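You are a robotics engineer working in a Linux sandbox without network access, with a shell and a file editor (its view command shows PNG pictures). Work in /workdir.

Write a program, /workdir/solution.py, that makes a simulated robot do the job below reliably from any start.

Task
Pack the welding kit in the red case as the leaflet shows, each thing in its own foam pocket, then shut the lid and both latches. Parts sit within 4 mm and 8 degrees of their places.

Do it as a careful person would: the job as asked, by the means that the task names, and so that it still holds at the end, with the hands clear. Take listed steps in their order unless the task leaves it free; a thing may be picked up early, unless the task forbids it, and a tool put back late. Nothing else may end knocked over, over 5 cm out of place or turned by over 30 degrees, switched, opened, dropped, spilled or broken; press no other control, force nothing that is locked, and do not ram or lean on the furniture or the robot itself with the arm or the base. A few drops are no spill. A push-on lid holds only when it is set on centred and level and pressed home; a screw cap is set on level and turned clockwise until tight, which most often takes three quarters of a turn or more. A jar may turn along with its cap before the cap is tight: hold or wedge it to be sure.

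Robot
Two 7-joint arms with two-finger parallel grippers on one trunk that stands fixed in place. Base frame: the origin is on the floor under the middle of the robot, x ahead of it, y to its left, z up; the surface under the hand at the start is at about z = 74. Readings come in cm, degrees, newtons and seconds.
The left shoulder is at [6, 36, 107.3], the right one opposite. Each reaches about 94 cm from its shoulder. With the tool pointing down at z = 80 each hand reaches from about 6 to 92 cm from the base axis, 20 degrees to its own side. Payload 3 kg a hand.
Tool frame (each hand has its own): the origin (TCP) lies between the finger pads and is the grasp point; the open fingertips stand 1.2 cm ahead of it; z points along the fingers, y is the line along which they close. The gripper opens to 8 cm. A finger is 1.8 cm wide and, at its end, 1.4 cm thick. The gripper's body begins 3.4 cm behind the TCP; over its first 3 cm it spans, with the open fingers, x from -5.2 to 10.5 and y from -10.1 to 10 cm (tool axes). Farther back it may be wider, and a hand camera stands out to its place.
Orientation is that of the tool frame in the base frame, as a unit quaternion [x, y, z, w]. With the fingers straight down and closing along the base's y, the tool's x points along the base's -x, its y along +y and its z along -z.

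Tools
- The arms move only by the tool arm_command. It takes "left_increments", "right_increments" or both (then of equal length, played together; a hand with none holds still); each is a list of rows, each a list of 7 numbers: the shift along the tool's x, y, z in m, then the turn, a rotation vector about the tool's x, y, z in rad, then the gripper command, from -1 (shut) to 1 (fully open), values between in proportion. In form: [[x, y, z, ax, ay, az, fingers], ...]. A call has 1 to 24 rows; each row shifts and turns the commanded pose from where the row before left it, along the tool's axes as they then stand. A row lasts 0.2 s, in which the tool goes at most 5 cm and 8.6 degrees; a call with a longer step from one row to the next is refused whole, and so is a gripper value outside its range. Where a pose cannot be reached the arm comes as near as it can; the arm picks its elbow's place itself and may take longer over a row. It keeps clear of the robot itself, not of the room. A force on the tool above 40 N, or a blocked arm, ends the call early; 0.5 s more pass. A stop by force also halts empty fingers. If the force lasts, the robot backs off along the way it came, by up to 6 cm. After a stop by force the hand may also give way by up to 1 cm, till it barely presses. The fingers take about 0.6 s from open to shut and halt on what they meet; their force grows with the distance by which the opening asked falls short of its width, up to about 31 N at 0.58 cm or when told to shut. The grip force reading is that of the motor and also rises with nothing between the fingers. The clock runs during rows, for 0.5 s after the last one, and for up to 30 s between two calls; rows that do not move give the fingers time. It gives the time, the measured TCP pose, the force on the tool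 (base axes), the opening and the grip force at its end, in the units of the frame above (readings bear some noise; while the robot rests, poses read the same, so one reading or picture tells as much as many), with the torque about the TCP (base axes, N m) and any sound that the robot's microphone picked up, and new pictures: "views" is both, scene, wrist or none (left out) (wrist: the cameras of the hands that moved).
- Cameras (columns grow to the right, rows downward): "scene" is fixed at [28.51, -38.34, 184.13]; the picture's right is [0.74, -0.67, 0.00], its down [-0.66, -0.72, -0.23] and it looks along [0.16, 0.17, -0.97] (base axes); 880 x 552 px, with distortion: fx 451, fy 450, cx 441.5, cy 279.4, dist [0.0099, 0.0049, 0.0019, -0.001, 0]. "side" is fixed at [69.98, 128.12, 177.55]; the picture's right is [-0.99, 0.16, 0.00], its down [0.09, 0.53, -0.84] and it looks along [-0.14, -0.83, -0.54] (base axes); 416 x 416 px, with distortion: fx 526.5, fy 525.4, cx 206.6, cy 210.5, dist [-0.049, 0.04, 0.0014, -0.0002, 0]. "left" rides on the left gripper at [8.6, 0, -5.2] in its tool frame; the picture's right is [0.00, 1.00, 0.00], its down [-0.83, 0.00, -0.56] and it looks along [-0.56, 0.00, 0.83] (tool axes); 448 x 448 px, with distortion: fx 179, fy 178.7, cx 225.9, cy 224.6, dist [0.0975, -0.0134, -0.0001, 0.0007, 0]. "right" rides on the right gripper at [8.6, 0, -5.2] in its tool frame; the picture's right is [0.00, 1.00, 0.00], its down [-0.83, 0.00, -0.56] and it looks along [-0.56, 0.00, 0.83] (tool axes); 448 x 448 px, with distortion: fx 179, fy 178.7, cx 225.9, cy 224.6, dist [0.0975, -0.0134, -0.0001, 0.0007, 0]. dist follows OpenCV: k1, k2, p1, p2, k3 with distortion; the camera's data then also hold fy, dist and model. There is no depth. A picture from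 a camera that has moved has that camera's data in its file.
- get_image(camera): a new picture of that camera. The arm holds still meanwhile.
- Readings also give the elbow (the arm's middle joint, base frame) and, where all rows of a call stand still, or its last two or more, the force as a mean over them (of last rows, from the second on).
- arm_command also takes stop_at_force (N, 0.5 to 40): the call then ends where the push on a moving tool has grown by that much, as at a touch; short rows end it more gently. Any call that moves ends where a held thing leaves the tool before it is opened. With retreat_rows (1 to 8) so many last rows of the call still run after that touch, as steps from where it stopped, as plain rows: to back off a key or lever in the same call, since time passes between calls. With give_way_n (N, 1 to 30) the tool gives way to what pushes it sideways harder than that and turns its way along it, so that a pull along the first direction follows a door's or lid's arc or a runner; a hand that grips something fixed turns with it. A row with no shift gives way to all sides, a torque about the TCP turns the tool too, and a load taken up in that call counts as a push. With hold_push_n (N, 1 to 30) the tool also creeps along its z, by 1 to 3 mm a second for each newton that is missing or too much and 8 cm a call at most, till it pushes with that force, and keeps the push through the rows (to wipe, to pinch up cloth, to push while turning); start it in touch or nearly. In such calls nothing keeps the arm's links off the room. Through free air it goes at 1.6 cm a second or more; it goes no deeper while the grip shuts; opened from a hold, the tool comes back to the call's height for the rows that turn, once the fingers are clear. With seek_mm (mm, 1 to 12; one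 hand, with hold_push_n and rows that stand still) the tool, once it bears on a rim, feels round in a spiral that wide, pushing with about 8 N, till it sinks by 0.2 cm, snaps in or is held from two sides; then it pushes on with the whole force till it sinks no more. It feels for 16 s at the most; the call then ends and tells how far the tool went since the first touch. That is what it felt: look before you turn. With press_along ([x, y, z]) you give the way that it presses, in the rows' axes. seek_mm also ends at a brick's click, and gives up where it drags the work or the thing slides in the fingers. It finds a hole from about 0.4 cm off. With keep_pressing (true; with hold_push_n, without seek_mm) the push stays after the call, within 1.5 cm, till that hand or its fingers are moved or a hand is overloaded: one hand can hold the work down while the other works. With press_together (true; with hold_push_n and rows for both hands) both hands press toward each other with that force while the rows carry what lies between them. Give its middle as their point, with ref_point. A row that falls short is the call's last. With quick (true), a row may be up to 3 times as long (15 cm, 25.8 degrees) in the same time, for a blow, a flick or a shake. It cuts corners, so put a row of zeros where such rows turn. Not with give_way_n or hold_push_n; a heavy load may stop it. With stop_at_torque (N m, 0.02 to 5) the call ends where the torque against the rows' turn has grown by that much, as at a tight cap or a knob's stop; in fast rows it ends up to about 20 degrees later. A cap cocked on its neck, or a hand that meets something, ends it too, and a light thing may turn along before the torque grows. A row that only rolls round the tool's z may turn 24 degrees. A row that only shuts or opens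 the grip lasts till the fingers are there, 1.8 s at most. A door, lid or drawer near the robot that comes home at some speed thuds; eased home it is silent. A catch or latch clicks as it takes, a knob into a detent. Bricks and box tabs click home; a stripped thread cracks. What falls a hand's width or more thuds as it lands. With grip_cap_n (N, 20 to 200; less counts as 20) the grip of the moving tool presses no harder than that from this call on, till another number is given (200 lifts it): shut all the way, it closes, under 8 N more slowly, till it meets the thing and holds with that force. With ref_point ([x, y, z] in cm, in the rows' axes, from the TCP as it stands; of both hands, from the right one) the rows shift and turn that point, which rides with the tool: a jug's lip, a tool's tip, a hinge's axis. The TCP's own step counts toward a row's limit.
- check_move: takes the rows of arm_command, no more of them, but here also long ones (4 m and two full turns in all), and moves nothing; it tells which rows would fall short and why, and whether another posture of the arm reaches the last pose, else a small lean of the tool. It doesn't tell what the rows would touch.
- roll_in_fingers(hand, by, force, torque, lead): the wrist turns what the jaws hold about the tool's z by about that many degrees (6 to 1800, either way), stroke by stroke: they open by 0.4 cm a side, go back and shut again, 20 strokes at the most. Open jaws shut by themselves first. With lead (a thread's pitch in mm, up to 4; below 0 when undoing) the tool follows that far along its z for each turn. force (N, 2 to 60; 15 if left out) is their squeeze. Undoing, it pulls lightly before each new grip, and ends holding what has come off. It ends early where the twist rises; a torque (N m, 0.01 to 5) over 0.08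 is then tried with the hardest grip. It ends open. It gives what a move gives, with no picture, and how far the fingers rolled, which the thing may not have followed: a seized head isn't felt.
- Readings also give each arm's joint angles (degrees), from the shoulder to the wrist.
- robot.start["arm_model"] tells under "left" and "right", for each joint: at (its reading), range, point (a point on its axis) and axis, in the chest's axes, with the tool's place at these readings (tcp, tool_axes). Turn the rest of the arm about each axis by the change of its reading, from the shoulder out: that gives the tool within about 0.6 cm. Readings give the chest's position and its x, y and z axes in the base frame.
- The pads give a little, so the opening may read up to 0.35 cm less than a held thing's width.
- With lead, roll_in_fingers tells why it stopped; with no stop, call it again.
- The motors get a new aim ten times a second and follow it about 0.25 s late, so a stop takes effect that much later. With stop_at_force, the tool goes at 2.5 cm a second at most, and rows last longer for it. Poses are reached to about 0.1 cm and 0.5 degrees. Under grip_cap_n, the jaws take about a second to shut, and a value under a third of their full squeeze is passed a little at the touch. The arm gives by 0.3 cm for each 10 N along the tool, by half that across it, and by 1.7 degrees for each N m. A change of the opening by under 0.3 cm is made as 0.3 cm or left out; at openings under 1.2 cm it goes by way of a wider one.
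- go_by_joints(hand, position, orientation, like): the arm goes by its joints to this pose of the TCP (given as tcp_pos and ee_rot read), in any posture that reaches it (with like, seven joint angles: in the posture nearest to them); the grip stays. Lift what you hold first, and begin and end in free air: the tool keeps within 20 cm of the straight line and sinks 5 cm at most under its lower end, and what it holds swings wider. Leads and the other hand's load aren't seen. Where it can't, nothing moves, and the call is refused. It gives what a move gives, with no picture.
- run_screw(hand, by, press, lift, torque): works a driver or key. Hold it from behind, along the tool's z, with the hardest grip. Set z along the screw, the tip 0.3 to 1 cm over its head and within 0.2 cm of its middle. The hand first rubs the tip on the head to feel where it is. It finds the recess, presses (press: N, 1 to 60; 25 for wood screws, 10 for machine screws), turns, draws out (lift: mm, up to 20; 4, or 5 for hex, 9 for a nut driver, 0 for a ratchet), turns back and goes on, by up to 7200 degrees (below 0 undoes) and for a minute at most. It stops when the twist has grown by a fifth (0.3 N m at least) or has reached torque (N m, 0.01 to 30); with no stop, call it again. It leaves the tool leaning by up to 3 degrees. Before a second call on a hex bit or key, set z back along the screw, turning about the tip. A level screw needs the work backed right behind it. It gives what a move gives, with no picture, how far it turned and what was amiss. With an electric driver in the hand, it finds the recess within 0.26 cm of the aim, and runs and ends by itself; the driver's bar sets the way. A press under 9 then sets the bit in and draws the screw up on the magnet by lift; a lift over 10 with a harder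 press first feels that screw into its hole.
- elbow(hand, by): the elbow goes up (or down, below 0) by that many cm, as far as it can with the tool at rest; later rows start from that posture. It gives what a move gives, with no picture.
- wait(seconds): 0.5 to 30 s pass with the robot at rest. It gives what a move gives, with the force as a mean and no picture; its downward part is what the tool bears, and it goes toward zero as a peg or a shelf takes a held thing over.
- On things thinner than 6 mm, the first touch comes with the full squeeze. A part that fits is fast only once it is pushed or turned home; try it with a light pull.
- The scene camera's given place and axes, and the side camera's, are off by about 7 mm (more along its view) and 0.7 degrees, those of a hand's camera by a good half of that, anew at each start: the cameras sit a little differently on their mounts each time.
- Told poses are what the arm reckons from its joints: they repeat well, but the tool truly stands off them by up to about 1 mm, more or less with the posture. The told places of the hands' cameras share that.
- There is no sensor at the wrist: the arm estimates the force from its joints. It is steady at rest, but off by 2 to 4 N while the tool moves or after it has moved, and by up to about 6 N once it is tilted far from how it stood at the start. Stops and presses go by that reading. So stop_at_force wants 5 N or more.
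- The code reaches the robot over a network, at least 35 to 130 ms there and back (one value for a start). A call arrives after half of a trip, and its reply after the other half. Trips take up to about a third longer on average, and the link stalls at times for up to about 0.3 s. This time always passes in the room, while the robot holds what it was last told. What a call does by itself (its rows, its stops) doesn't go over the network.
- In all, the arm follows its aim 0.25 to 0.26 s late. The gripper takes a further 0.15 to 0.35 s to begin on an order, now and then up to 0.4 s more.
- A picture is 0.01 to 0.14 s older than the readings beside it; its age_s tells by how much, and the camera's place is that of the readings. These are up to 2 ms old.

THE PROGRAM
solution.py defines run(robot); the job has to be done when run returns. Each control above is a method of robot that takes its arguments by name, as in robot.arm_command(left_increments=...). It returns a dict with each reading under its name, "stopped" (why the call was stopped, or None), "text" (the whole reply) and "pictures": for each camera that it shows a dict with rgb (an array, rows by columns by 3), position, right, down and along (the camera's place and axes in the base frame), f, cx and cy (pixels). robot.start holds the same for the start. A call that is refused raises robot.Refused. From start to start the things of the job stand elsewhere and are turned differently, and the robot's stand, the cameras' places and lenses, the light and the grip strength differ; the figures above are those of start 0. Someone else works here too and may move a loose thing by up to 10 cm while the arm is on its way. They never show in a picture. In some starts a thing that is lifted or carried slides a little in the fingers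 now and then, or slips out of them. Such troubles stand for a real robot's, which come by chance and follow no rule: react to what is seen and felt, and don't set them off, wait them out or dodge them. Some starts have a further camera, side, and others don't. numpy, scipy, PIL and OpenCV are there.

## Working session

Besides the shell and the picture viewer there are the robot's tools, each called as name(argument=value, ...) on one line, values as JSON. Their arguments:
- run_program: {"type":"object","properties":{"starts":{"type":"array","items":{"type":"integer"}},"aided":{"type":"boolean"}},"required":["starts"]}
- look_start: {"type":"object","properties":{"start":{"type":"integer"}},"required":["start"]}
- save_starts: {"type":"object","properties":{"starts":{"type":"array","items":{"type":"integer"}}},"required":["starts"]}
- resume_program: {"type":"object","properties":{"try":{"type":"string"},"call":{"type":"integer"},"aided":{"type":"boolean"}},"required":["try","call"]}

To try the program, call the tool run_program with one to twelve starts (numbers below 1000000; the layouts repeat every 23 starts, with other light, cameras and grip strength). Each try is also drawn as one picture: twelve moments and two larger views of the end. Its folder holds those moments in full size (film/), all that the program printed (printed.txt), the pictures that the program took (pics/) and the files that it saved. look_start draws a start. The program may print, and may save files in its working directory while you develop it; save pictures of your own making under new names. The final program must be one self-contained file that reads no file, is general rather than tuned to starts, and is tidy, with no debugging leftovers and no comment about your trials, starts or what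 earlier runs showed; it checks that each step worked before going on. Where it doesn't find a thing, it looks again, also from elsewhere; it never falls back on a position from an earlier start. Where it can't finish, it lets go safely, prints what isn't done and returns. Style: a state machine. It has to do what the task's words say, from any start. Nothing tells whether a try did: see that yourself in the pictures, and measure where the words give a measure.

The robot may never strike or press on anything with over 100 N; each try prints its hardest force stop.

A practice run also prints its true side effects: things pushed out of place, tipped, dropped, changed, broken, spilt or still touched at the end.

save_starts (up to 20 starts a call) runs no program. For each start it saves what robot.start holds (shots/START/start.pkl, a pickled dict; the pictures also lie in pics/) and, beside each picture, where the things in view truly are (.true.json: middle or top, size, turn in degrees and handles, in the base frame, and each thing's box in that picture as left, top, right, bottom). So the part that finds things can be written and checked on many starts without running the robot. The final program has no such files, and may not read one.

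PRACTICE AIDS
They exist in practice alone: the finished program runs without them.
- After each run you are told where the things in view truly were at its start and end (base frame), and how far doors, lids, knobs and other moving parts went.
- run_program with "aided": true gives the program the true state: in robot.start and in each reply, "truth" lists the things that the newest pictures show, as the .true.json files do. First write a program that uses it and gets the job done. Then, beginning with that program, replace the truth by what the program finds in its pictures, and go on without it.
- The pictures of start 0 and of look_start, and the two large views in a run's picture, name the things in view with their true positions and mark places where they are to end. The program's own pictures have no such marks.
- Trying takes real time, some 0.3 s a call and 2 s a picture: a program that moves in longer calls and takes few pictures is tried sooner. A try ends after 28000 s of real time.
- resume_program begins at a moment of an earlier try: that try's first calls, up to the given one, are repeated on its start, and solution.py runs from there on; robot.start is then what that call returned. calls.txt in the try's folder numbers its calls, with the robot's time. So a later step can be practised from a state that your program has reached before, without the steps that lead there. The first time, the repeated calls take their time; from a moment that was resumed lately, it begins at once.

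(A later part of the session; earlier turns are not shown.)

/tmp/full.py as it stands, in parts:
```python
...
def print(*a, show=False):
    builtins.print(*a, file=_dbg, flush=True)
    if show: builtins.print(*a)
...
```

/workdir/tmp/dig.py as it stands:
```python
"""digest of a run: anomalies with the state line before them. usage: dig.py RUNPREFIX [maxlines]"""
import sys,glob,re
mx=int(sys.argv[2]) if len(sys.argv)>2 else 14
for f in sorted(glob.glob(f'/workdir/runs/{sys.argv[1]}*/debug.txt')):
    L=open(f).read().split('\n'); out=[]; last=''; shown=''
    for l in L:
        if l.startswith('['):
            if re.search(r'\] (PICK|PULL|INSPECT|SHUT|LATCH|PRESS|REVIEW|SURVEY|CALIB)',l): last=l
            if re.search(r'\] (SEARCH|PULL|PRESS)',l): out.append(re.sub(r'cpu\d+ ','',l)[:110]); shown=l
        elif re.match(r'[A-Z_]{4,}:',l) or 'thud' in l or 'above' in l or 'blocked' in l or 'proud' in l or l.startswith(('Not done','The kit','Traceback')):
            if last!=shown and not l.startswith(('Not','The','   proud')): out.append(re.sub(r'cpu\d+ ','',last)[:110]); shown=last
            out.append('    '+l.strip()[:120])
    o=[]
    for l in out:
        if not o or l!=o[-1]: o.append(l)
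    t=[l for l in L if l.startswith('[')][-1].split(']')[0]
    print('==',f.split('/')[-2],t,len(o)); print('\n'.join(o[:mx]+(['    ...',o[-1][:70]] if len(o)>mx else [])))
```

run_program(starts=[116,117,118,119,120,123,124,125,131,133,135,136], aided=true)

```text
start 116: the program ran to its end; ended at 1741 s after 900 calls; force stops 0; side effects: none; picture: runs/034_start116/film.png
truly, at the start (base frame, cm): finished welder with tied flex middle [51.2, -54.1, 76.9], turned -179.0 degrees; small cup die middle [39.2, 5.1, 75.5], turned -100.0 degrees; small nose die middle [45.3, 25.3, 75.7], turned -116.0 degrees; medium cup die middle [80.5, -8.3, 75.6], turned 89.0 degrees; medium nose die middle [39.4, -11.1, 75.8], turned 161.0 degrees; large cup die middle [54.5, 22.0, 75.7], turned -88.0 degrees; large nose die middle [38.3, -22.7, 75.9], turned 95.0 degrees; die bolt middle [53.4, 4.9, 75.6], turned -126.0 degrees; die bolt middle [45.6, 14.8, 75.6], turned -59.0 degrees; die bolt middle [63.6, 13.9, 75.6], turned 100.0 degrees; white trial coupler middle [39.5, 14.8, 75.7], turned 151.0 degrees; white trial coupler middle [48.2, 8.6, 75.7], turned -121.0 degrees; blue stand foot middle [65.3, 25.1, 75.1], turned -167.0 degrees; blue stand foot middle [82.8, -27.9, 75.1], turned 106.0 degrees; yellow tape measure middle [46.0, -43.1, 75.3], turned -81.0 degrees; pipe marker middle [60.8, -42.9, 74.7], turned -101.0 degrees
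truly, at the end (base frame, cm): finished welder with tied flex middle [62.1, -15.6, 77.5], turned -90.0 degrees; small cup die middle [53.3, -3.3, 76.1], turned -159.0 degrees; small nose die middle [47.9, -3.3, 76.3], turned -116.0 degrees; medium cup die middle [53.3, -8.7, 76.2], turned -36.0 degrees; medium nose die middle [47.9, -8.6, 76.4], turned 161.0 degrees; large cup die middle [53.3, -14.6, 76.3], turned -58.0 degrees; large nose die middle [47.9, -14.7, 76.5], turned 95.0 degrees; die bolt middle [58.8, -33.9, 76.2], turned 175.0 degrees; die bolt middle [58.8, -31.7, 76.2], turned -37.0 degrees; die bolt middle [58.8, -36.2, 76.2], turned -172.0 degrees; white trial coupler middle [59.4, -6.9, 76.3], turned 61.0 degrees; white trial coupler middle [59.5, -3.2, 76.3], turned -61.0 degrees; blue stand foot middle [54.6, -27.3, 76.3], turned 90.0 degrees; yellow tape measure middle [64.1, -34.0, 76.3], turned -90.0 degrees; pipe marker middle [50.9, -20.1, 76.2], turned -90.0 degrees; orange die key middle [51.2, -30.1, 76.2], turned -90.0 degrees

start 117: the program ran to its end; ended at 1776 s after 899 calls; force stops 0; side effects: none; picture: runs/034_start117/film.png
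truly, at the start (base frame, cm): finished welder with tied flex middle [55.2, -55.6, 76.9], turned 179.0 degrees; small cup die middle [38.2, -18.2, 75.5], turned 31.0 degrees; small nose die middle [75.1, 14.7, 75.7], turned -23.0 degrees; medium cup die middle [37.9, 2.4, 75.6], turned -168.0 degrees; medium nose die middle [60.5, 9.0, 75.8], turned 83.0 degrees; large cup die middle [71.5, 4.9, 75.7], turned -94.0 degrees; large nose die middle [38.1, -6.8, 75.9], turned -48.0 degrees; die bolt middle [45.5, 31.6, 75.6], turned -35.0 degrees; die bolt middle [69.8, 25.3, 75.6], turned 35.0 degrees; die bolt middle [63.5, 3.9, 75.6], turned 122.0 degrees; white trial coupler middle [62.7, 20.6, 75.7], turned -71.0 degrees; white trial coupler middle [55.1, 18.1, 75.7], turned 62.0 degrees; blue stand foot middle [46.1, 10.5, 75.1], turned -60.0 degrees; blue stand foot middle [74.3, -9.5, 75.1], turned 63.0 degrees; yellow tape measure middle [42.0, -44.8, 75.3], turned -60.0 degrees; pipe marker middle [61.3, -45.8, 74.7], turned -70.0 degrees
truly, at the end (base frame, cm): finished welder with tied flex middle [62.1, -15.6, 77.5], turned -90.0 degrees; small cup die middle [53.4, -3.3, 76.1], turned -29.0 degrees; small nose die middle [47.9, -3.3, 76.3], turned -23.0 degrees; medium cup die middle [53.4, -8.6, 76.2], turned -138.0 degrees; medium nose die middle [47.8, -8.6, 76.4], turned 87.0 degrees; large cup die middle [53.3, -14.7, 76.3], turned -49.0 degrees; large nose die middle [47.9, -14.7, 76.5], turned -48.0 degrees; die bolt middle [58.6, -33.9, 76.2], turned -95.0 degrees; die bolt middle [58.7, -31.9, 76.2], turned -53.0 degrees; die bolt middle [58.6, -36.3, 76.2], turned 32.0 degrees; white trial coupler middle [59.4, -3.1, 76.3], turned -162.0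 degrees; white trial coupler middle [59.4, -6.9, 76.3], turned -13.0 degrees; blue stand foot middle [54.5, -27.3, 76.3], turned -90.0 degrees; blue stand foot middle [47.7, -27.3, 76.3], turned -90.0 degrees; yellow tape measure middle [64.0, -34.0, 76.3], turned -90.0 degrees; pipe marker middle [50.9, -20.1, 76.2], turned -90.0 degrees

start 118: the program ran to its end; ended at 1906 s after 940 calls; force stops 0; side effects: none; picture: runs/034_start118/film.png
truly, at the start (base frame, cm): finished welder with tied flex middle [52.7, -43.5, 76.9], turned 179.0 degrees; small cup die middle [46.9, 14.0, 75.5], turned 14.0 degrees; small nose die middle [66.7, 33.5, 75.7], turned 105.0 degrees; medium cup die middle [74.8, 11.7, 75.6], turned 4.0 degrees; medium nose die middle [42.6, 22.8, 75.8], turned 168.0 degrees; large cup die middle [53.3, 23.4, 75.7], turned -93.0 degrees; large nose die middle [38.7, -4.2, 75.9], turned 127.0 degrees; die bolt middle [48.0, 24.0, 75.6], turned -86.0 degrees; die bolt middle [64.1, 15.0, 75.6], turned 23.0 degrees; die bolt middle [49.8, 42.1, 75.6], turned 146.0 degrees; white trial coupler middle [80.8, 17.1, 75.7], turned -172.0 degrees; white trial coupler middle [73.9, 24.9, 75.7], turned -43.0 degrees; blue stand foot middle [84.6, -3.8, 75.1], turned -74.0 degrees; blue stand foot middle [46.8, 35.2, 75.1], turned -163.0 degrees; yellow tape measure middle [84.0, -22.6, 75.3], turned -50.0 degrees; pipe marker middle [51.2, -34.5, 74.7], turned -96.0 degrees
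truly, at the end (base frame, cm): finished welder with tied flex middle [62.2, -5.7, 77.5], turned -90.0 degrees; small cup die middle [53.3, 6.7, 76.1], turned -90.0 degrees; small nose die middle [47.9, 6.7, 76.3], turned 105.0 degrees; medium cup die middle [53.3, 1.4, 76.2], turned -146.0 degrees; medium nose die middle [48.0, 1.4, 76.4], turned 169.0 degrees; large cup die middle [53.4, -4.7, 76.3], turned -63.0 degrees; large nose die middle [47.9, -4.7, 76.5], turned 127.0 degrees; white trial coupler middle [59.5, 6.8, 76.3], turned -82.0 degrees; white trial coupler middle [59.6, 3.1, 76.3], turned -133.0 degrees; blue stand foot middle [54.6, -17.4, 76.3], turned -90.0 degrees; blue stand foot middle [47.8, -17.4, 76.3], turned 90.0 degrees; yellow tape measure middle [64.2, -24.0, 76.3], turned -91.0 degrees; pipe marker middle [51.0, -10.1, 76.2], turned -90.0 degrees; orange die key middle [51.1, -20.2, 76.2], turned -90.0 degrees

start 119: the program ran to its end; ended at 1431 s after 724 calls; force stops 0; side effects: none; picture: runs/034_start119/film.png
truly, at the start (base frame, cm): finished welder with tied flex middle [52.6, -44.3, 76.9], turned -179.0 degrees; small cup die middle [39.1, 10.1, 75.5], turned -80.0 degrees; small nose die middle [54.8, 20.7, 75.7], turned 41.0 degrees; medium cup die middle [61.7, 27.5, 75.6], turned -86.0 degrees; medium nose die middle [39.1, 2.8, 75.8], turned -159.0 degrees; large cup die middle [46.6, 23.4, 75.7], turned -104.0 degrees; large nose die middle [55.3, 31.5, 75.9], turned -78.0 degrees; die bolt middle [38.7, 31.6, 75.6], turned -13.0 degrees; die bolt middle [59.3, 13.0, 75.6], turned -121.0 degrees; die bolt middle [42.7, 14.5, 75.6], turned 152.0 degrees; white trial coupler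 middle [39.3, 19.7, 75.7], turned 91.0 degrees; white trial coupler middle [47.4, 15.8, 75.7], turned -44.0 degrees; blue stand foot middle [68.1, 20.9, 75.1], turned -94.0 degrees; blue stand foot middle [79.2, 18.6, 75.1], turned -87.0 degrees; yellow tape measure middle [47.6, -33.2, 75.3], turned -88.0 degrees; orange die key middle [74.8, -39.8, 74.8], turned 109.0 degrees
truly, at the end (base frame, cm): finished welder with tied flex middle [62.0, -5.6, 77.5], turned -90.0 degrees; small cup die middle [53.2, 6.6, 76.1], turned -140.0 degrees; small nose die middle [47.8, 6.7, 76.3], turned 41.0 degrees; medium cup die middle [53.2, 1.4, 76.2], turned -57.0 degrees; medium nose die middle [47.8, 1.4, 76.4], turned -160.0 degrees; large cup die middle [53.3, -4.7, 76.3], turned -74.0 degrees; large nose die middle [47.8, -4.6, 76.5], turned -78.0 degrees; die bolt middle [58.6, -26.2, 76.2], turned -118.0 degrees; die bolt middle [58.7, -21.8, 76.2], turned 152.0 degrees; white trial coupler middle [59.4, 6.9, 76.3], turned 1.0 degrees; white trial coupler middle [59.5, 3.2, 76.3], turned -134.0 degrees; blue stand foot middle [47.7, -17.4, 76.3], turned 90.0 degrees; blue stand foot middle [54.5, -17.3, 76.3], turned 90.0 degrees; yellow tape measure middle [64.1, -24.1, 76.3], turned -90.0 degrees; pipe marker middle [50.8, -10.0, 76.2], turned -90.0 degrees; orange die key middle [51.1, -20.2, 76.2], turned -90.0 degrees

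start 120: the program ran to its end; ended at 1878 s after 952 calls; force stops 0; side effects: none; picture: runs/034_start120/film.png
truly, at the start (base frame, cm): finished welder with tied flex middle [42.9, -43.0, 76.9], turned 180.0 degrees; small cup die middle [28.3, 4.0, 75.5], turned -32.0 degrees; small nose die middle [35.2, 16.5, 75.7], turned -155.0 degrees; medium cup die middle [52.2, 24.0, 75.6], turned 24.0 degrees; medium nose die middle [53.9, 17.0, 75.8], turned 155.0 degrees; large cup die middle [39.7, 23.1, 75.7], turned -109.0 degrees; large nose die middle [68.6, 26.1, 75.9], turned 161.0 degrees; die bolt middle [30.6, 28.1, 75.6], turned -33.0 degrees; die bolt middle [36.9, 37.6, 75.6], turned -172.0 degrees; die bolt middle [30.5, 19.5, 75.6], turned 98.0 degrees; white trial coupler middle [61.8, 24.0, 75.7], turned 60.0 degrees; white trial coupler middle [42.5, 13.7, 75.7], turned -9.0 degrees; blue stand foot middle [65.9, 8.5, 75.1], turned -6.0 degrees; blue stand foot middle [49.2, 30.3, 75.1], turned -162.0 degrees; yellow tape measure middle [30.3, -33.3, 75.3], turned 71.0 degrees; pipe marker middle [73.0, -18.2, 74.7], turned -145.0 degrees
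truly, at the end (base frame, cm): finished welder with tied flex middle [52.0, -5.6, 77.5], turned -90.0 degrees; small cup die middle [43.2, 6.8, 76.1], turned -92.0 degrees; small nose die middle [37.8, 6.7, 76.3], turned -155.0 degrees; medium cup die middle [43.2, 1.4, 76.2], turned -6.0 degrees; medium nose die middle [37.9, 1.4, 76.4], turned 155.0 degrees; large cup die middle [43.2, -4.7, 76.3], turned -139.0 degrees; large nose die middle [37.8, -4.7, 76.5], turned 161.0 degrees; die bolt middle [48.7, -21.8, 76.2], turned -48.0 degrees; die bolt middle [48.6, -26.2, 76.2], turned 156.0 degrees; die bolt middle [48.6, -24.1, 76.2], turned 38.0 degrees; white trial coupler middle [49.4, 3.1, 76.3], turned -29.0 degrees; white trial coupler middle [49.4, 7.0, 76.3], turned -54.0 degrees; blue stand foot middle [44.6, -17.4, 76.3], turned -90.0 degrees; blue stand foot middle [37.7, -17.4, 76.3], turned 90.0 degrees; yellow tape measure middle [54.1, -24.0, 76.3], turned -88.0 degrees; pipe marker middle [40.9, -10.0, 76.2], turned -89.0 degrees

start 123: the program ran to its end; ended at 1370 s after 707 calls; force stops 0; side effects: none; picture: runs/034_start123/film.png
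truly, at the start (base frame, cm): finished welder with tied flex middle [51.8, -55.3, 76.9], turned -178.0 degrees; small cup die middle [42.3, 25.8, 75.5], turned -58.0 degrees; small nose die middle [69.4, 14.1, 75.7], turned -49.0 degrees; medium cup die middle [73.6, 3.3, 75.6], turned 148.0 degrees; medium nose die middle [51.3, 26.0, 75.8], turned -63.0 degrees; large cup die middle [50.0, 6.7, 75.7], turned 155.0 degrees; large nose die middle [61.5, 21.5, 75.9], turned 141.0 degrees; die bolt middle [40.1, -14.6, 75.6], turned -79.0 degrees; die bolt middle [39.8, 9.9, 75.6], turned 19.0 degrees; die bolt middle [40.0, -10.4, 75.6], turned 42.0 degrees; white trial coupler middle [71.3, 21.8, 75.7], turned -149.0 degrees; white trial coupler middle [63.1, 14.6, 75.7], turned 78.0 degrees; blue stand foot middle [79.1, 11.1, 75.1], turned -143.0 degrees; blue stand foot middle [59.5, 5.5, 75.1], turned -153.0 degrees; yellow tape measure middle [43.1, -43.3, 75.3], turned -87.0 degrees; pipe marker middle [53.3, -43.6, 74.7], turned -65.0 degrees
truly, at the end (base frame, cm): finished welder with tied flex middle [62.0, -15.7, 77.5], turned -90.0 degrees; small cup die middle [53.2, -3.3, 76.1], turned 2.0 degrees; small nose die middle [47.8, -3.3, 76.3], turned -49.0 degrees; medium cup die middle [53.2, -8.5, 76.2], turned 178.0 degrees; medium nose die middle [47.8, -8.6, 76.4], turned -63.0 degrees; large cup die middle [53.2, -14.6, 76.3], turned 155.0 degrees; large nose die middle [47.8, -14.6, 76.5], turned 146.0 degrees; die bolt middle [58.8, -31.9, 76.2], turned -79.0 degrees; die bolt middle [58.7, -36.3, 76.2], turned -69.0 degrees; die bolt middle [58.6, -34.0, 76.2], turned -22.0 degrees; white trial coupler middle [59.4, -3.1, 76.3], turned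 -119.0 degrees; white trial coupler middle [59.4, -6.9, 76.3], turned 3.0 degrees; blue stand foot middle [54.5, -27.3, 76.3], turned 90.0 degrees; blue stand foot middle [47.7, -27.4, 76.3], turned 90.0 degrees; yellow tape measure middle [64.1, -34.0, 76.3], turned -92.0 degrees; pipe marker middle [50.8, -20.0, 76.2], turned -90.0 degrees

start 124: the program ran to its end; ended at 364 s after 192 calls; force stops 0; side effects: none; picture: runs/034_start124/film.png
truly, at the start (base frame, cm): finished welder with tied flex middle [66.5, -50.1, 76.9], turned -5.0 degrees; small cup die middle [31.0, 11.8, 75.5], turned -10.0 degrees; small nose die middle [55.1, 15.6, 75.7], turned 11.0 degrees; medium cup die middle [45.0, 30.0, 75.6], turned -124.0 degrees; medium nose die middle [24.4, 8.4, 75.8], turned -164.0 degrees; large cup die middle [47.1, 18.5, 75.7], turned 119.0 degrees; large nose die middle [37.9, 10.7, 75.9], turned 149.0 degrees; die bolt middle [37.5, 30.8, 75.6], turned -8.0 degrees; die bolt middle [38.6, 19.1, 75.6], turned 86.0 degrees; die bolt middle [50.8, 27.1, 75.6], turned 129.0 degrees; white trial coupler middle [40.6, 23.7, 75.7], turned -74.0 degrees; white trial coupler middle [25.0, 31.6, 75.7], turned 44.0 degrees; blue stand foot middle [62.0, 30.0, 75.1], turned 105.0 degrees; blue stand foot middle [64.8, 8.5, 75.1], turned 122.0 degrees; yellow tape measure middle [34.4, -48.5, 75.3], turned 147.0 degrees; pipe marker middle [38.8, -40.1, 74.7], turned 74.0 degrees
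truly, at the end (base frame, cm): finished welder with tied flex middle [66.5, -50.1, 76.9], turned -5.0 degrees; small cup die middle [31.0, 11.8, 75.5], turned -10.0 degrees; small nose die middle [55.1, 15.6, 75.7], turned 11.0 degrees; medium cup die middle [45.0, 30.0, 75.6], turned -124.0 degrees; medium nose die middle [24.4, 8.4, 75.8], turned -164.0 degrees; large cup die middle [47.1, 18.5, 75.7], turned 119.0 degrees; large nose die middle [37.9, 10.7, 75.9], turned 149.0 degrees; die bolt middle [37.5, 30.8, 75.6], turned -8.0 degrees; die bolt middle [38.6, 19.1, 75.6], turned 86.0 degrees; die bolt middle [50.8, 27.1, 75.6], turned 129.0 degrees; white trial coupler middle [40.6, 23.7, 75.7], turned -74.0 degrees; white trial coupler middle [25.0, 31.6, 75.7], turned 44.0 degrees; blue stand foot middle [62.0, 30.0, 75.1], turned 105.0 degrees; blue stand foot middle [64.8, 8.5, 75.1], turned 122.0 degrees; yellow tape measure middle [34.4, -48.5, 75.3], turned 147.0 degrees; pipe marker middle [38.8, -40.1, 74.7], turned 74.0 degrees

start 125: the program ran to its end; ended at 1727 s after 849 calls; force stops 0; side effects: none; picture: runs/034_start125/film.png
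truly, at the start (base frame, cm): finished welder with tied flex middle [53.1, -39.5, 76.9], turned -161.0 degrees; small cup die middle [61.9, 16.6, 75.5], turned 166.0 degrees; small nose die middle [38.2, 11.3, 75.7], turned 155.0 degrees; medium cup die middle [42.6, 35.6, 75.6], turned -133.0 degrees; medium nose die middle [73.8, 9.5, 75.8], turned 26.0 degrees; large cup die middle [55.5, 21.7, 75.7], turned 79.0 degrees; large nose die middle [58.1, 29.2, 75.9], turned 138.0 degrees; die bolt middle [55.8, 15.8, 75.6], turned -58.0 degrees; die bolt middle [70.1, 20.8, 75.6], turned 36.0 degrees; die bolt middle [44.7, 41.0, 75.6], turned -173.0 degrees; white trial coupler middle [40.0, 28.8, 75.7], turned 13.0 degrees; white trial coupler middle [71.7, 32.2, 75.7], turned 149.0 degrees; blue stand foot middle [82.6, 6.1, 75.1], turned -28.0 degrees; blue stand foot middle [41.4, 22.1, 75.1], turned -14.0 degrees; yellow tape measure middle [77.6, -42.5, 75.3], turned 117.0 degrees; pipe marker middle [84.8, -25.4, 74.7], turned -125.0 degrees
truly, at the end (base frame, cm): finished welder with tied flex middle [62.1, -5.8, 77.5], turned -90.0 degrees; small cup die middle [53.4, 6.6, 76.1], turned 106.0 degrees; small nose die middle [47.9, 6.6, 76.3], turned 155.0 degrees; medium cup die middle [53.3, 1.3, 76.2], turned -163.0 degrees; medium nose die middle [47.9, 1.2, 76.4], turned -153.0 degrees; large cup die middle [53.3, -4.8, 76.3], turned 109.0 degrees; large nose die middle [47.9, -4.7, 76.5], turned 138.0 degrees; die bolt middle [58.7, -22.1, 76.2], turned -58.0 degrees; die bolt middle [58.6, -24.3, 76.2], turned 6.0 degrees; die bolt middle [58.6, -26.4, 76.2], turned 98.0 degrees; white trial coupler middle [59.5, 3.0, 76.3], turned -62.0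 degrees; white trial coupler middle [59.5, 6.9, 76.3], turned 29.0 degrees; blue stand foot middle [54.5, -17.5, 76.3], turned 90.0 degrees; blue stand foot middle [47.7, -17.5, 76.3], turned -90.0 degrees; yellow tape measure middle [64.2, -24.2, 76.3], turned -91.0 degrees; pipe marker middle [50.9, -10.2, 76.2], turned -90.0 degrees

start 131: the program ran to its end; ended at 1436 s after 739 calls; force stops 0; side effects: none; picture: runs/034_start131/film.png
truly, at the start (base frame, cm): finished welder with tied flex middle [48.7, -48.2, 76.9], turned 172.0 degrees; small cup die middle [33.2, -0.5, 75.5], turned 132.0 degrees; small nose die middle [41.3, 11.6, 75.7], turned -124.0 degrees; medium cup die middle [60.0, 9.4, 75.6], turned -60.0 degrees; medium nose die middle [33.0, -8.1, 75.8], turned 80.0 degrees; large cup die middle [55.4, 21.3, 75.7], turned 109.0 degrees; large nose die middle [49.4, 10.4, 75.9], turned 47.0 degrees; die bolt middle [41.2, 31.8, 75.6], turned -146.0 degrees; die bolt middle [63.0, 18.9, 75.6], turned -94.0 degrees; die bolt middle [69.5, 26.5, 75.6], turned -25.0 degrees; white trial coupler middle [36.0, 15.7, 75.7], turned -93.0 degrees; white trial coupler middle [60.2, 28.3, 75.7], turned -79.0 degrees; blue stand foot middle [79.1, 1.6, 75.1], turned 130.0 degrees; blue stand foot middle [73.5, 17.8, 75.1], turned 97.0 degrees; yellow tape measure middle [33.4, -30.7, 75.3], turned 167.0 degrees; pipe marker middle [73.3, -29.3, 74.7], turned -57.0 degrees
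truly, at the end (base frame, cm): finished welder with tied flex middle [57.0, -10.8, 77.5], turned -90.0 degrees; small nose die middle [42.8, 1.6, 76.3], turned -123.0 degrees; medium cup die middle [48.2, -3.7, 76.2], turned -59.0 degrees; large cup die middle [48.3, -9.8, 76.3], turned 79.0 degrees; large nose die middle [42.8, -9.8, 76.5], turned 47.0 degrees; die bolt middle [53.7, -31.4, 76.2], turned 110.0 degrees; die bolt middle [53.7, -29.1, 76.2], turned -169.0 degrees; die bolt middle [53.6, -26.9, 76.2], turned -70.0 degrees; white trial coupler middle [54.4, -2.0, 76.3], turned 177.0 degrees; white trial coupler middle [54.5, 1.7, 76.3], turned -18.0 degrees; blue stand foot middle [49.6, -22.5, 76.3], turned -90.0 degrees; blue stand foot middle [42.7, -22.5, 76.3], turned 90.0 degrees; yellow tape measure middle [59.2, -29.1, 76.3], turned -91.0 degrees; pipe marker middle [45.9, -15.2, 76.2], turned -90.0 degrees; orange die key middle [46.2, -25.3, 76.2], turned -90.0 degrees

start 133: the program ran to its end; ended at 1692 s after 801 calls; force stops 1, the hardest at 40 N; side effects: none; picture: runs/034_start133/film.png
truly, at the start (base frame, cm): finished welder with tied flex middle [48.2, -61.0, 76.9], turned 2.0 degrees; small cup die middle [67.7, 18.6, 75.5], turned 152.0 degrees; small nose die middle [32.6, -20.4, 75.7], turned -147.0 degrees; medium cup die middle [39.8, 1.4, 75.6], turned 173.0 degrees; medium nose die middle [33.0, -1.5, 75.8], turned -143.0 degrees; large cup die middle [48.6, 5.9, 75.7], turned -108.0 degrees; large nose die middle [65.9, 0.7, 75.9], turned 39.0 degrees; die bolt middle [46.1, 20.3, 75.6], turned -125.0 degrees; die bolt middle [72.1, -2.8, 75.6], turned 77.0 degrees; die bolt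 middle [58.4, 19.4, 75.6], turned -67.0 degrees; white trial coupler middle [60.9, 11.9, 75.7], turned 177.0 degrees; white trial coupler middle [51.2, 14.4, 75.7], turned -8.0 degrees; blue stand foot middle [38.2, 19.6, 75.1], turned 17.0 degrees; blue stand foot middle [77.7, 10.9, 75.1], turned 97.0 degrees; yellow tape measure middle [47.8, -49.9, 75.3], turned -118.0 degrees; pipe marker middle [70.0, -58.3, 74.7], turned 75.0 degrees
truly, at the end (base frame, cm): finished welder with tied flex middle [57.2, -20.6, 77.5], turned -90.0 degrees; small cup die middle [48.4, -8.4, 76.1], turned 167.0 degrees; small nose die middle [42.9, -8.3, 76.3], turned -147.0 degrees; medium cup die middle [48.3, -13.6, 76.2], turned -157.0 degrees; medium nose die middle [43.0, -13.6, 76.4], turned -144.0 degrees; large cup die middle [48.3, -19.7, 76.3], turned -108.0 degrees; large nose die middle [43.0, -19.6, 76.5], turned -36.0 degrees; die bolt middle [53.8, -36.9, 76.2], turned -125.0 degrees; die bolt middle [53.7, -41.2, 76.2], turned -30.0 degrees; die bolt middle [53.8, -39.0, 76.2], turned -7.0 degrees; white trial coupler middle [54.5, -8.0, 76.3], turned 70.0 degrees; white trial coupler middle [54.5, -11.9, 76.3], turned -83.0 degrees; blue stand foot middle [42.8, -32.4, 76.3], turned -90.0 degrees; blue stand foot middle [49.6, -32.4, 76.3], turned 90.0 degrees; yellow tape measure middle [59.2, -39.0, 76.3], turned -90.0 degrees; pipe marker middle [45.9, -25.0, 76.2], turned -90.0 degrees

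start 135: the program ran to its end; ended at 1596 s after 814 calls; force stops 0; side effects: none; picture: runs/034_start135/film.png
truly, at the start (base frame, cm): finished welder with tied flex middle [37.6, -69.6, 76.9], turned 180.0 degrees; small cup die middle [39.1, -9.3, 75.5], turned 16.0 degrees; small nose die middle [39.8, 11.0, 75.7], turned 77.0 degrees; medium cup die middle [62.6, -18.2, 75.6], turned 80.0 degrees; medium nose die middle [33.3, -4.0, 75.8], turned -79.0 degrees; large cup die middle [43.0, -0.8, 75.7], turned 146.0 degrees; large nose die middle [21.5, 4.3, 75.9], turned 72.0 degrees; die bolt middle [27.2, -11.1, 75.6], turned -123.0 degrees; die bolt middle [24.3, -36.0, 75.6], turned -66.0 degrees; die bolt middle [28.2, -1.3, 75.6], turned 139.0 degrees; white trial coupler middle [22.9, -15.1, 75.7], turned -114.0 degrees; white trial coupler middle [56.0, 0.7, 75.7], turned -25.0 degrees; blue stand foot middle [67.1, -3.5, 75.1], turned -113.0 degrees; blue stand foot middle [62.5, -27.5, 75.1], turned -148.0 degrees; yellow tape measure middle [23.5, -50.1, 75.3], turned 8.0 degrees; pipe marker middle [66.5, -46.4, 74.7], turned -20.0 degrees
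truly, at the end (base frame, cm): finished welder with tied flex middle [47.1, -30.7, 77.5], turned -90.0 degrees; small cup die middle [38.4, -18.3, 76.1], turned 76.0 degrees; small nose die middle [32.9, -18.4, 76.3], turned 78.0 degrees; medium cup die middle [38.3, -23.6, 76.2], turned -115.0 degrees; medium nose die middle [32.9, -23.6, 76.4], turned -79.0 degrees; large cup die middle [38.4, -29.7, 76.3], turned 116.0 degrees; large nose die middle [32.9, -29.7, 76.5], turned 72.0 degrees; die bolt middle [43.7, -46.9, 76.2], turned -123.0 degrees; die bolt middle [43.7, -51.2, 76.2], turned 49.0 degrees; white trial coupler middle [44.5, -18.2, 76.3], turned 156.0 degrees; white trial coupler middle [44.5, -22.0, 76.3], turned -99.0 degrees; blue stand foot middle [32.7, -42.4, 76.3], turned 90.0 degrees; blue stand foot middle [39.5, -42.4, 76.3], turned 90.0 degrees; yellow tape measure middle [49.1, -49.0, 76.3], turned -90.0 degrees; pipe marker middle [35.8, -35.1, 76.2], turned -90.0 degrees; orange die key middle [36.1, -45.2, 76.2], turned -91.0 degrees

start 136: the program ran to its end; ended at 1372 s after 713 calls; force stops 0; side effects: none; picture: runs/034_start136/film.png
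truly, at the start (base frame, cm): finished welder with tied flex middle [56.6, -44.4, 76.9], turned -178.0 degrees; small cup die middle [48.8, 18.4, 75.5], turned 120.0 degrees; small nose die middle [40.0, 15.7, 75.7], turned 139.0 degrees; medium cup die middle [79.9, 15.0, 75.6], turned 174.0 degrees; medium nose die middle [55.2, 23.3, 75.8], turned 121.0 degrees; large cup die middle [69.3, 16.9, 75.7], turned 70.0 degrees; large nose die middle [55.3, 15.7, 75.9], turned 83.0 degrees; die bolt middle [43.0, 33.6, 75.6], turned 59.0 degrees; die bolt middle [40.1, 22.8, 75.6], turned 16.0 degrees; die bolt middle [39.6, 35.1, 75.6], turned 120.0 degrees; white trial coupler middle [61.9, 22.3, 75.7], turned -35.0 degrees; white trial coupler middle [60.0, 31.4, 75.7], turned -59.0 degrees; blue stand foot middle [68.3, 29.0, 75.1], turned -89.0 degrees; blue stand foot middle [81.0, 21.3, 75.1], turned 154.0 degrees; yellow tape measure middle [43.2, -33.8, 75.3], turned -85.0 degrees; pipe marker middle [54.3, -35.3, 74.7], turned -91.0 degrees
truly, at the end (base frame, cm): finished welder with tied flex middle [62.2, -5.6, 77.5], turned -89.0 degrees; small cup die middle [53.5, 6.7, 76.1], turned 180.0 degrees; small nose die middle [48.0, 6.7, 76.3], turned 139.0 degrees; medium cup die middle [53.4, 1.5, 76.2], turned -126.0 degrees; medium nose die middle [48.0, 1.5, 76.4], turned 121.0 degrees; large cup die middle [53.4, -4.6, 76.3], turned 70.0 degrees; large nose die middle [48.0, -4.6, 76.5], turned 83.0 degrees; die bolt middle [58.7, -26.3, 76.2], turned -31.0 degrees; die bolt middle [58.7, -24.1, 76.2], turned -45.0 degrees; die bolt middle [58.8, -21.8, 76.2], turned 120.0 degrees; white trial coupler middle [59.6, 7.0, 76.3], turned -126.0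 degrees; white trial coupler middle [59.6, 3.1, 76.3], turned -149.0 degrees; blue stand foot middle [47.8, -17.3, 76.3], turned -90.0 degrees; blue stand foot middle [54.6, -17.4, 76.3], turned 90.0 degrees; yellow tape measure middle [64.2, -24.0, 76.3], turned -91.0 degrees; pipe marker middle [51.0, -10.0, 76.2], turned -90.0 degrees
```

```bash
cd /workdir; python tmp/dig.py 034 12 | cut -c1-170; cut -c1-200 runs/034_start124/debug.txt | head -70
```

```text
== 034_start116 [1711s cpu136 call886 13
[959s call490] PICK tape measure [-10.5 -24.1] right yaw9 slant15 skew0 open6.1 lid105.0 direct 
    INSERT: the tape measure does not go in
[1158s call618] PRESS 
    proud 0.02
[1287s call684] PRESS 
    proud 0.05
[1514s call791] PRESS 
    proud 0.04
[1594s call836] PRESS 
    proud -0.05
[1624s call849] PRESS 
    proud 0.04
    ...
    The kit is packed, the lid shut and both latches closed.
== 034_start117 [1748s cpu184 call885 11
[1002s call525] PRESS 
    proud 0.05
[1060s call556] PRESS 
    proud 0.05
[1555s call794] PRESS 
    proud 0.04
[1635s call835] PRESS 
    proud -0.03
[1665s call848] PRESS 
    proud 0.07
    The kit is packed, the lid shut and both latches closed.
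== 034_start118 [1884s cpu145 call929 11
[1393s call683] PRESS 
    proud 0.1
[1520s call756] PRESS 
    proud 0.69
    proud 0.72
    proud 0.1
[1603s call797] PRESS 
    proud 0.08
[1794s call890] PRESS 
    proud 0.12
    The kit is packed, the lid shut and both latches closed.
== 034_start119 [1409s cpu114 call713 9
[1043s call523] PRESS 
    proud 0.04
[1127s call568] PRESS 
    proud -0.01
[1208s call613] PRESS 
    proud -0.02
[1319s call674] PRESS 
    proud 0.06
    The kit is packed, the lid shut and both latches closed.
== 034_start120 [1850s cpu223 call938 13
[743s call380] PICK bolt [-9.5 46.7] left yaw0 slant8 skew0 open2.5 lid105.0 direct 
    PICK: the bolt has slipped out of the fingers
[1012s call492] PICK bolt [-10.  26.] left yaw-30 slant0 skew0 open2.5 lid105.0 direct 
    INSERT: the bolt has slipped out of the fingers
[1411s call708] PRESS 
    proud 0.04
[1489s call753] PRESS 
    proud 0.06
[1512s call764] PICK stand foot [ 2.8 39.4] left yaw18 slant0 skew0 open3.2 lid105.0 direct 
    PICK: the fingers closed to 0.0 cm on the stand foot
[1620s call826] PRESS 
    proud 0.05
    ...
    The kit is packed, the lid shut and both latches closed.
== 034_start123 [1342s cpu144 call693 7
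[897s call462] PRESS 
    proud 0.06
[1101s call581] PRESS 
    proud 0.08
[1130s call593] PICK stand foot [ 2.9 24.6] left yaw27 slant0 skew0 open3.2 lid105.0 direct 
    INSERT: the stand foot has slipped out of the fingers
    The kit is packed, the lid shut and both latches closed.
== 034_start124 [330s cpu43 call177 23
[7s call4] CALIBRATE 
    CALIBRATE: the left camera's pictures do not agree
[71s call36] CALIBRATE 
    CALIBRATE: the right camera's pictures do not agree
[99s call54] CALIBRATE 
    CALIBRATE: the right camera's pictures do not agree
[124s call69] CALIBRATE 
    CALIBRATE: the right camera's pictures do not agree
[149s call84] CALIBRATE 
    CALIBRATE: the right camera's pictures do not agree
[176s call99] CALIBRATE 
    CALIBRATE: the right camera's pictures do not agree
    ...
    Not done: pack the welder, pack the small cup die, pack the medium
== 034_start125 [1705s cpu156 call838 7
[1450s call710] PRESS 
    proud 0.03
[1498s call735] PRESS 
    proud 0.07
[1562s call767] PRESS 
    proud 0.07
    The kit is packed, the lid shut and both latches closed.
== 034_start131 [1417s cpu126 call730 13
[738s call370] PRESS 
    proud 0.03
[1079s call551] PRESS 
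    proud 0.05
[1154s call592] PRESS 
    proud 0.04
[1232s call634] PRESS 
    proud 0.03
[1308s call680] PRESS 
    proud -0.02
[1332s call693] PRESS 
    proud 0.09
    ...
    The kit is packed, the lid shut and both latches closed.
== 034_start133 [1671s cpu257 call790 11
[765s call398] PICK bolt [20.6 21.1] left yaw-15 slant8 skew0 open2.5 lid12.0  
    SET_DOWN: the bolt has slipped out of the fingers
[1084s call518] PICK tape measure [ -3.7 -25.9] right yaw-28 slant0 skew0 open6.1 lid105.0 direct 
    PICK: the tape measure has slipped out of the fingers
[1289s call600] PRESS 
    proud 0.04
[1358s call635] PRESS 
    proud 0.06
[1433s call679] PRESS 
    proud 0.02
    The kit is packed, the lid shut and both latches closed.
== 034_start135 [1580s cpu189 call808 23
[1199s call622] PRESS 
    proud 0.05
[1267s call657] PRESS 
    proud 0.07
[1340s call698] PRESS 
    proud 0.07
[1428s call747] PRESS 
    proud 0.0
[1452s call761] PRESS 
    proud -0.01
[1520s call791] LATCH 
    LATCH: no arm reaches the latch
    ...
    Not done: close a latch
== 034_start136 [1349s cpu116 call702 9
[1026s call536] PRESS 
    proud 0.03
[1094s call572] PRESS 
    proud 0.08
[1156s call606] PRESS 
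    proud 0.06
[1256s call664] PRESS 
    proud -0.03
    The kit is packed, the lid shut and both latches closed.
[0s cpu1 call0] FIND_CASE 
   #0 spot 0.87 n1092 d[ 0.09 -0.01 -0.34] r[-0.  0.  0.] z75.84 t0
[7s cpu1 call4] CALIBRATE 
   #6 calibrate 0.97 n5191 d[0. 0. 0.] r[0. 0. 0.] z76.18 t0
   #12 calibrate 0.58 n4881 d[0. 0. 0.] r[0. 0. 0.] z76.18 t0
CALIBRATE: the left camera's pictures do not agree
[66s cpu8 call34] RECOVER 
[71s cpu8 call36] CALIBRATE 
   #18 calibrate 0.28 n5226 d[0. 0. 0.] r[0. 0. 0.] z76.18 t0
CALIBRATE: the right camera's pictures do not agree
[94s cpu12 call52] RECOVER 
[99s cpu12 call54] CALIBRATE 
   #24 calibrate 0.26 n5398 d[0. 0. 0.] r[0. 0. 0.] z76.18 t0
CALIBRATE: the right camera's pictures do not agree
[120s cpu16 call67] RECOVER 
[124s cpu16 call69] CALIBRATE 
   #30 calibrate 0.24 n5612 d[0. 0. 0.] r[0. 0. 0.] z76.18 t0
CALIBRATE: the right camera's pictures do not agree
[144s cpu20 call82] RECOVER 
[149s cpu20 call84] CALIBRATE 
   #36 calibrate 0.24 n5217 d[0. 0. 0.] r[0. 0. 0.] z76.18 t0
CALIBRATE: the right camera's pictures do not agree
[171s cpu24 call97] RECOVER 
[176s cpu24 call99] CALIBRATE 
   #42 calibrate 0.24 n5407 d[0. 0. 0.] r[0. 0. 0.] z76.18 t0
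CALIBRATE: the right camera's pictures do not agree
[193s cpu28 call112] RECOVER 
[198s cpu28 call114] CALIBRATE 
   #48 calibrate 0.24 n5282 d[0. 0. 0.] r[0. 0. 0.] z76.18 t0
CALIBRATE: the right camera's pictures do not agree
[219s cpu31 call127] RECOVER 
[223s cpu31 call129] CALIBRATE 
   #54 calibrate 0.23 n5311 d[0. 0. 0.] r[0. 0. 0.] z76.18 t0
CALIBRATE: the right camera's pictures do not agree
[252s cpu35 call143] RECOVER 
[257s cpu35 call145] CALIBRATE 
   #60 calibrate 0.28 n4643 d[0. 0. 0.] r[0. 0. 0.] z76.18 t0
CALIBRATE: the right camera's pictures do not agree
[290s cpu39 call159] RECOVER 
[295s cpu39 call161] CALIBRATE 
   #66 calibrate 0.19 n5150 d[0. 0. 0.] r[0. 0. 0.] z76.18 t0
CALIBRATE: the right camera's pictures do not agree
[325s cpu43 call175] RECOVER 
[330s cpu43 call177] CALIBRATE 
   #72 calibrate 0.28 n5396 d[0. 0. 0.] r[0. 0. 0.] z76.18 t0
CALIBRATE: the right camera's pictures do not agree
Not done: pack the welder, pack the small cup die, pack the medium cup die, pack the large cup die, pack the small nose die, pack the medium nose die, pack the large nose die, pack the coupler, pack t
mounts [(array([-0.18,  0.15, -0.39]), array([-0.04, -0.26, -0.02])), (array([-0.45,  1.26, -0.03]), array([-0.27,  0.12, -0.03]))]
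```

```bash
cd /workdir; grep -h mounts runs/0[23]*/debug.txt | sed 's/array//g; s/mounts//' | python3 -c "
import sys,re,numpy as np
A=np.array([[float(x) for x in re.findall(r'-?\d+\.\d*',l)] for l in sys.stdin if len(re.findall(r'-?\d+\.\d*',l))==12]).reshape(-1,6); A=np.unique(A,axis=0); print(len(A),A.std(0).round(2),np.abs(A).max(0))"; grep -n "passed its limit" -B8 -A6 runs/034_start133/debug.txt | cut -c1-190; tail -22 runs/034_start135/debug.txt | cut -c1-150 | head -14; sed -n '/^class Fit/,/^class TopView/p' src/c_vision.py
```

```text
158 [0.29 0.24 0.51 0.23 0.27 0.23] [0.92 1.26 1.8  0.65 0.66 1.  ]
299-[1564s cpu252 call735] PICK key [  8.  -35.9] right yaw-105 slant0 skew0 open2.8 lid105.0 direct 
300-   #142 hover 0.85 n158 d[-0.   -0.01  0.03] r[ 0.  -0.   0.2] z74.03 t0
301-   #142 last 0.85 n98 d[ 0. -0.  0.] r[ 0.  -0.   0.1] z74.03 t0
302-   #143 load 0.77 n51 d[-0.    0.01  0.  ] r[0.1 0.  0.4]
303-[1583s cpu252 call744] INSERT 
304-   #144 load 0.36 n51 d[-0.    0.01  0.  ] r[ 0. -0. -0.]
305-   #144 load 0.51 n50 d[ 0.02 -0.01  0.31] r[ 0.2 -5.2 -1.1]
306-   #144 case 0.91 n100 d[ 0.07 -0.14  0.05] r[-0.  0. -0.] z76.21 t0
307:      call756 arm_command [] stopped in row 10 (right hand): the force on the tool passed its limit at 40 N (the readings are from after the stop); the commanded pose is now the measured
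308-   down d[ 0.01 -0.01  0.2 ] r[ 0.2 -0.2  0. ] F[-1.4 -1.2  1. ] w1.54 q[ -6.  17.  -0. 156.  -0.   7.  -6.] (True, 0.2)
309-[1607s cpu252 call758] CHECK 
310-   #145 check 0.93 n68 d[-0.02 -0.   -0.03] r[ 0.  -0.2  0.1] z75.45 t0
311-[1608s cpu252 call759] CHOOSE 
312-[1608s cpu252 call759] REVIEW 
313-   #148 case 0.51 n1096 d[ 0.01  0.02 -0.03] r[ 0.  -0.   0.1] z76.18 t0
[1520s cpu150 call791] LATCH 
LATCH: no arm reaches the latch
[1520s cpu157 call791] RECOVER 
[1529s cpu157 call793] LATCH 
      call798 arm_command ['heard: click'] None
[1544s cpu157 call800] LATCH 
LATCH: no arm reaches the latch
[1544s cpu163 call800] RECOVER 
[1553s cpu163 call802] LATCH 
LATCH: no arm reaches the latch
[1553s cpu170 call802] RECOVER 
[1562s cpu170 call804] LATCH 
LATCH: no arm reaches the latch
[1562s cpu176 call804] RECOVER 
class Fit:
    """A fitted frame, the share of the edges in view that agree with it, and how many were in view."""
    pose: np.ndarray
    agreement: float = 0.0
    count: int = 0

    def merit(self, bar=0.3):
        return (self.agreement - bar) * self.count


def fit(views, model, pose, doubt, reaches, solids=(), axes=np.eye(4), arm=None):
    """Fits a thing's frame to the edges of its model, and the mount of an arm's camera if one is given.

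    The doubt tells how far the thing may be shifted along the axes, and turned about them.
    """
    pivot = axes.copy()
    pivot[:3, 3] = pose[:3, 3]
    rest = inverse(pivot) @ pose
    doubt = np.r_[doubt, [0.3] * 3 + [0.5] * 3 if arm else []]
    values = np.r_[np.zeros(6), np.r_[arm.mount[:3, 3], turn_of(arm.mount)] if arm else []]

    def placed(v):
        return pivot @ frame(v[:3], v[3:6]) @ rest

    def misses(v):
        now, mount = placed(v), frame(v[6:9], v[9:]) if arm else None
        return np.concatenate([
            ((view.project(carry(now, points), view.tool @ arm.camera @ mount if arm else None) - found) * across).sum(1)
            for view, points, found, across, _ in matches])

    for reach in reaches:
        pose, matches = placed(values), []
        for view in views:
            edges = model(carry(inverse(pose), view.eye))
            points, along, out, contrast = (column[view.sees(carry(pose, edges[0]), solids)] for column in edges)
            if len(points):
                matches.append((view, points, *view.edges(
                    carry(pose, points), along @ pose[:3, :3].T, out @ pose[:3, :3].T, contrast, reach)))
        if not matches:
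            return Fit(pose)
        clear = np.concatenate([match[-1] for match in matches])
        values = adjust(misses, 2 * clear, values, doubt, max(0.6, reach / 2))
        if arm:
            arm.mount = frame(values[6:9], values[9:])
    play = 0.025 if len({view.arm for view in views}) == 1 else 0.06
    slack = np.concatenate([0.3 + play * view.focal[0] / np.linalg.norm(carry(pose, points) - view.eye, axis=1)
                            for view, points, *_ in matches])
    return Fit(placed(values), np.mean(clear * np.clip(2 - np.abs(misses(values)) / slack, 0, 1)), len(clear))


def slide(views, model, pose, reach, solids=()):
    """The frame shifted on the level, by up to reach, to where its model's edges show best; and how well."""
    shifts = plane_points(np.eye(4), *[np.linspace(-reach, reach, 15)] * 2, 0).reshape(-1, 1, 3)
    scores = [np.zeros((len(shifts), 10))]
    for view in views:
        edges = carry_edges(pose, model(carry(inverse(pose), view.eye)))
        points, along, out, contrast = (column[view.sees(edges[0], solids)][::2] for column in edges)
        if len(points):
            pixels, across = view.project(points + shifts), view.across(points, along, out)
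            inner, outer = view.sample(pixels - 1.3 * across), view.sample(pixels + 1.3 * across)
            scores.append(np.clip(step_of(outer - inner, contrast) / ((outer + inner).mean(-1) + 0.3) / 0.08, -0.5, 1))
    scores = np.hstack(scores).mean(1)
    return shift(*shifts[scores.argmax(), 0]) @ pose, scores.max()


def plane_points(pose, xs, ys, z):
    return carry(pose, np.stack([*np.meshgrid(xs, ys), np.full((len(ys), len(xs)), z)], -1))


def redness(colours):
    red, green, blue = np.moveaxis(colours, -1, 0)
    return np.clip(((red - np.maximum(green, blue)) / (red + 0.1) - 0.25) * 5, 0, 1) * (green < 1.4 * blue + 0.05)


def spot_case(view):
    """The case's frame, roughly, from its red rim."""
    cell = 0.3
    xs, ys = np.arange(0, 100, cell), np.arange(-80, 50, cell)
    points = plane_points(np.eye(4), xs, ys, BENCH_HEIGHT + FOAM_HEIGHT + RIM)
    red = (redness(view.sample(view.project(points))) * view.sees(points)).astype(np.float32)
    span = np.arange(-90, 91) * cell
    best = (-np.inf, None)
    for yaw in np.arange(-45, 46, 1.5):
        local = np.abs(plane_points(spin(z=-yaw), span, span, 0))
        inset = np.minimum(11.5 - local[..., 0], 19 - local[..., 1])
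        rim, within = np.abs(inset) < 0.3, (inset > 1.2) & (inset < 3)
        match = cv2.filter2D(red, -1, (rim / rim.sum() - within / within.sum()).astype(np.float32),
                             borderType=cv2.BORDER_CONSTANT)
        row, column = np.unravel_index(match.argmax(), match.shape)
        if match.max() > best[0]:
            best = match.max(), frame((xs[column], ys[row], BENCH_HEIGHT + FOAM_HEIGHT), (0, 0, yaw))
    return best[1]


class TopView:
```

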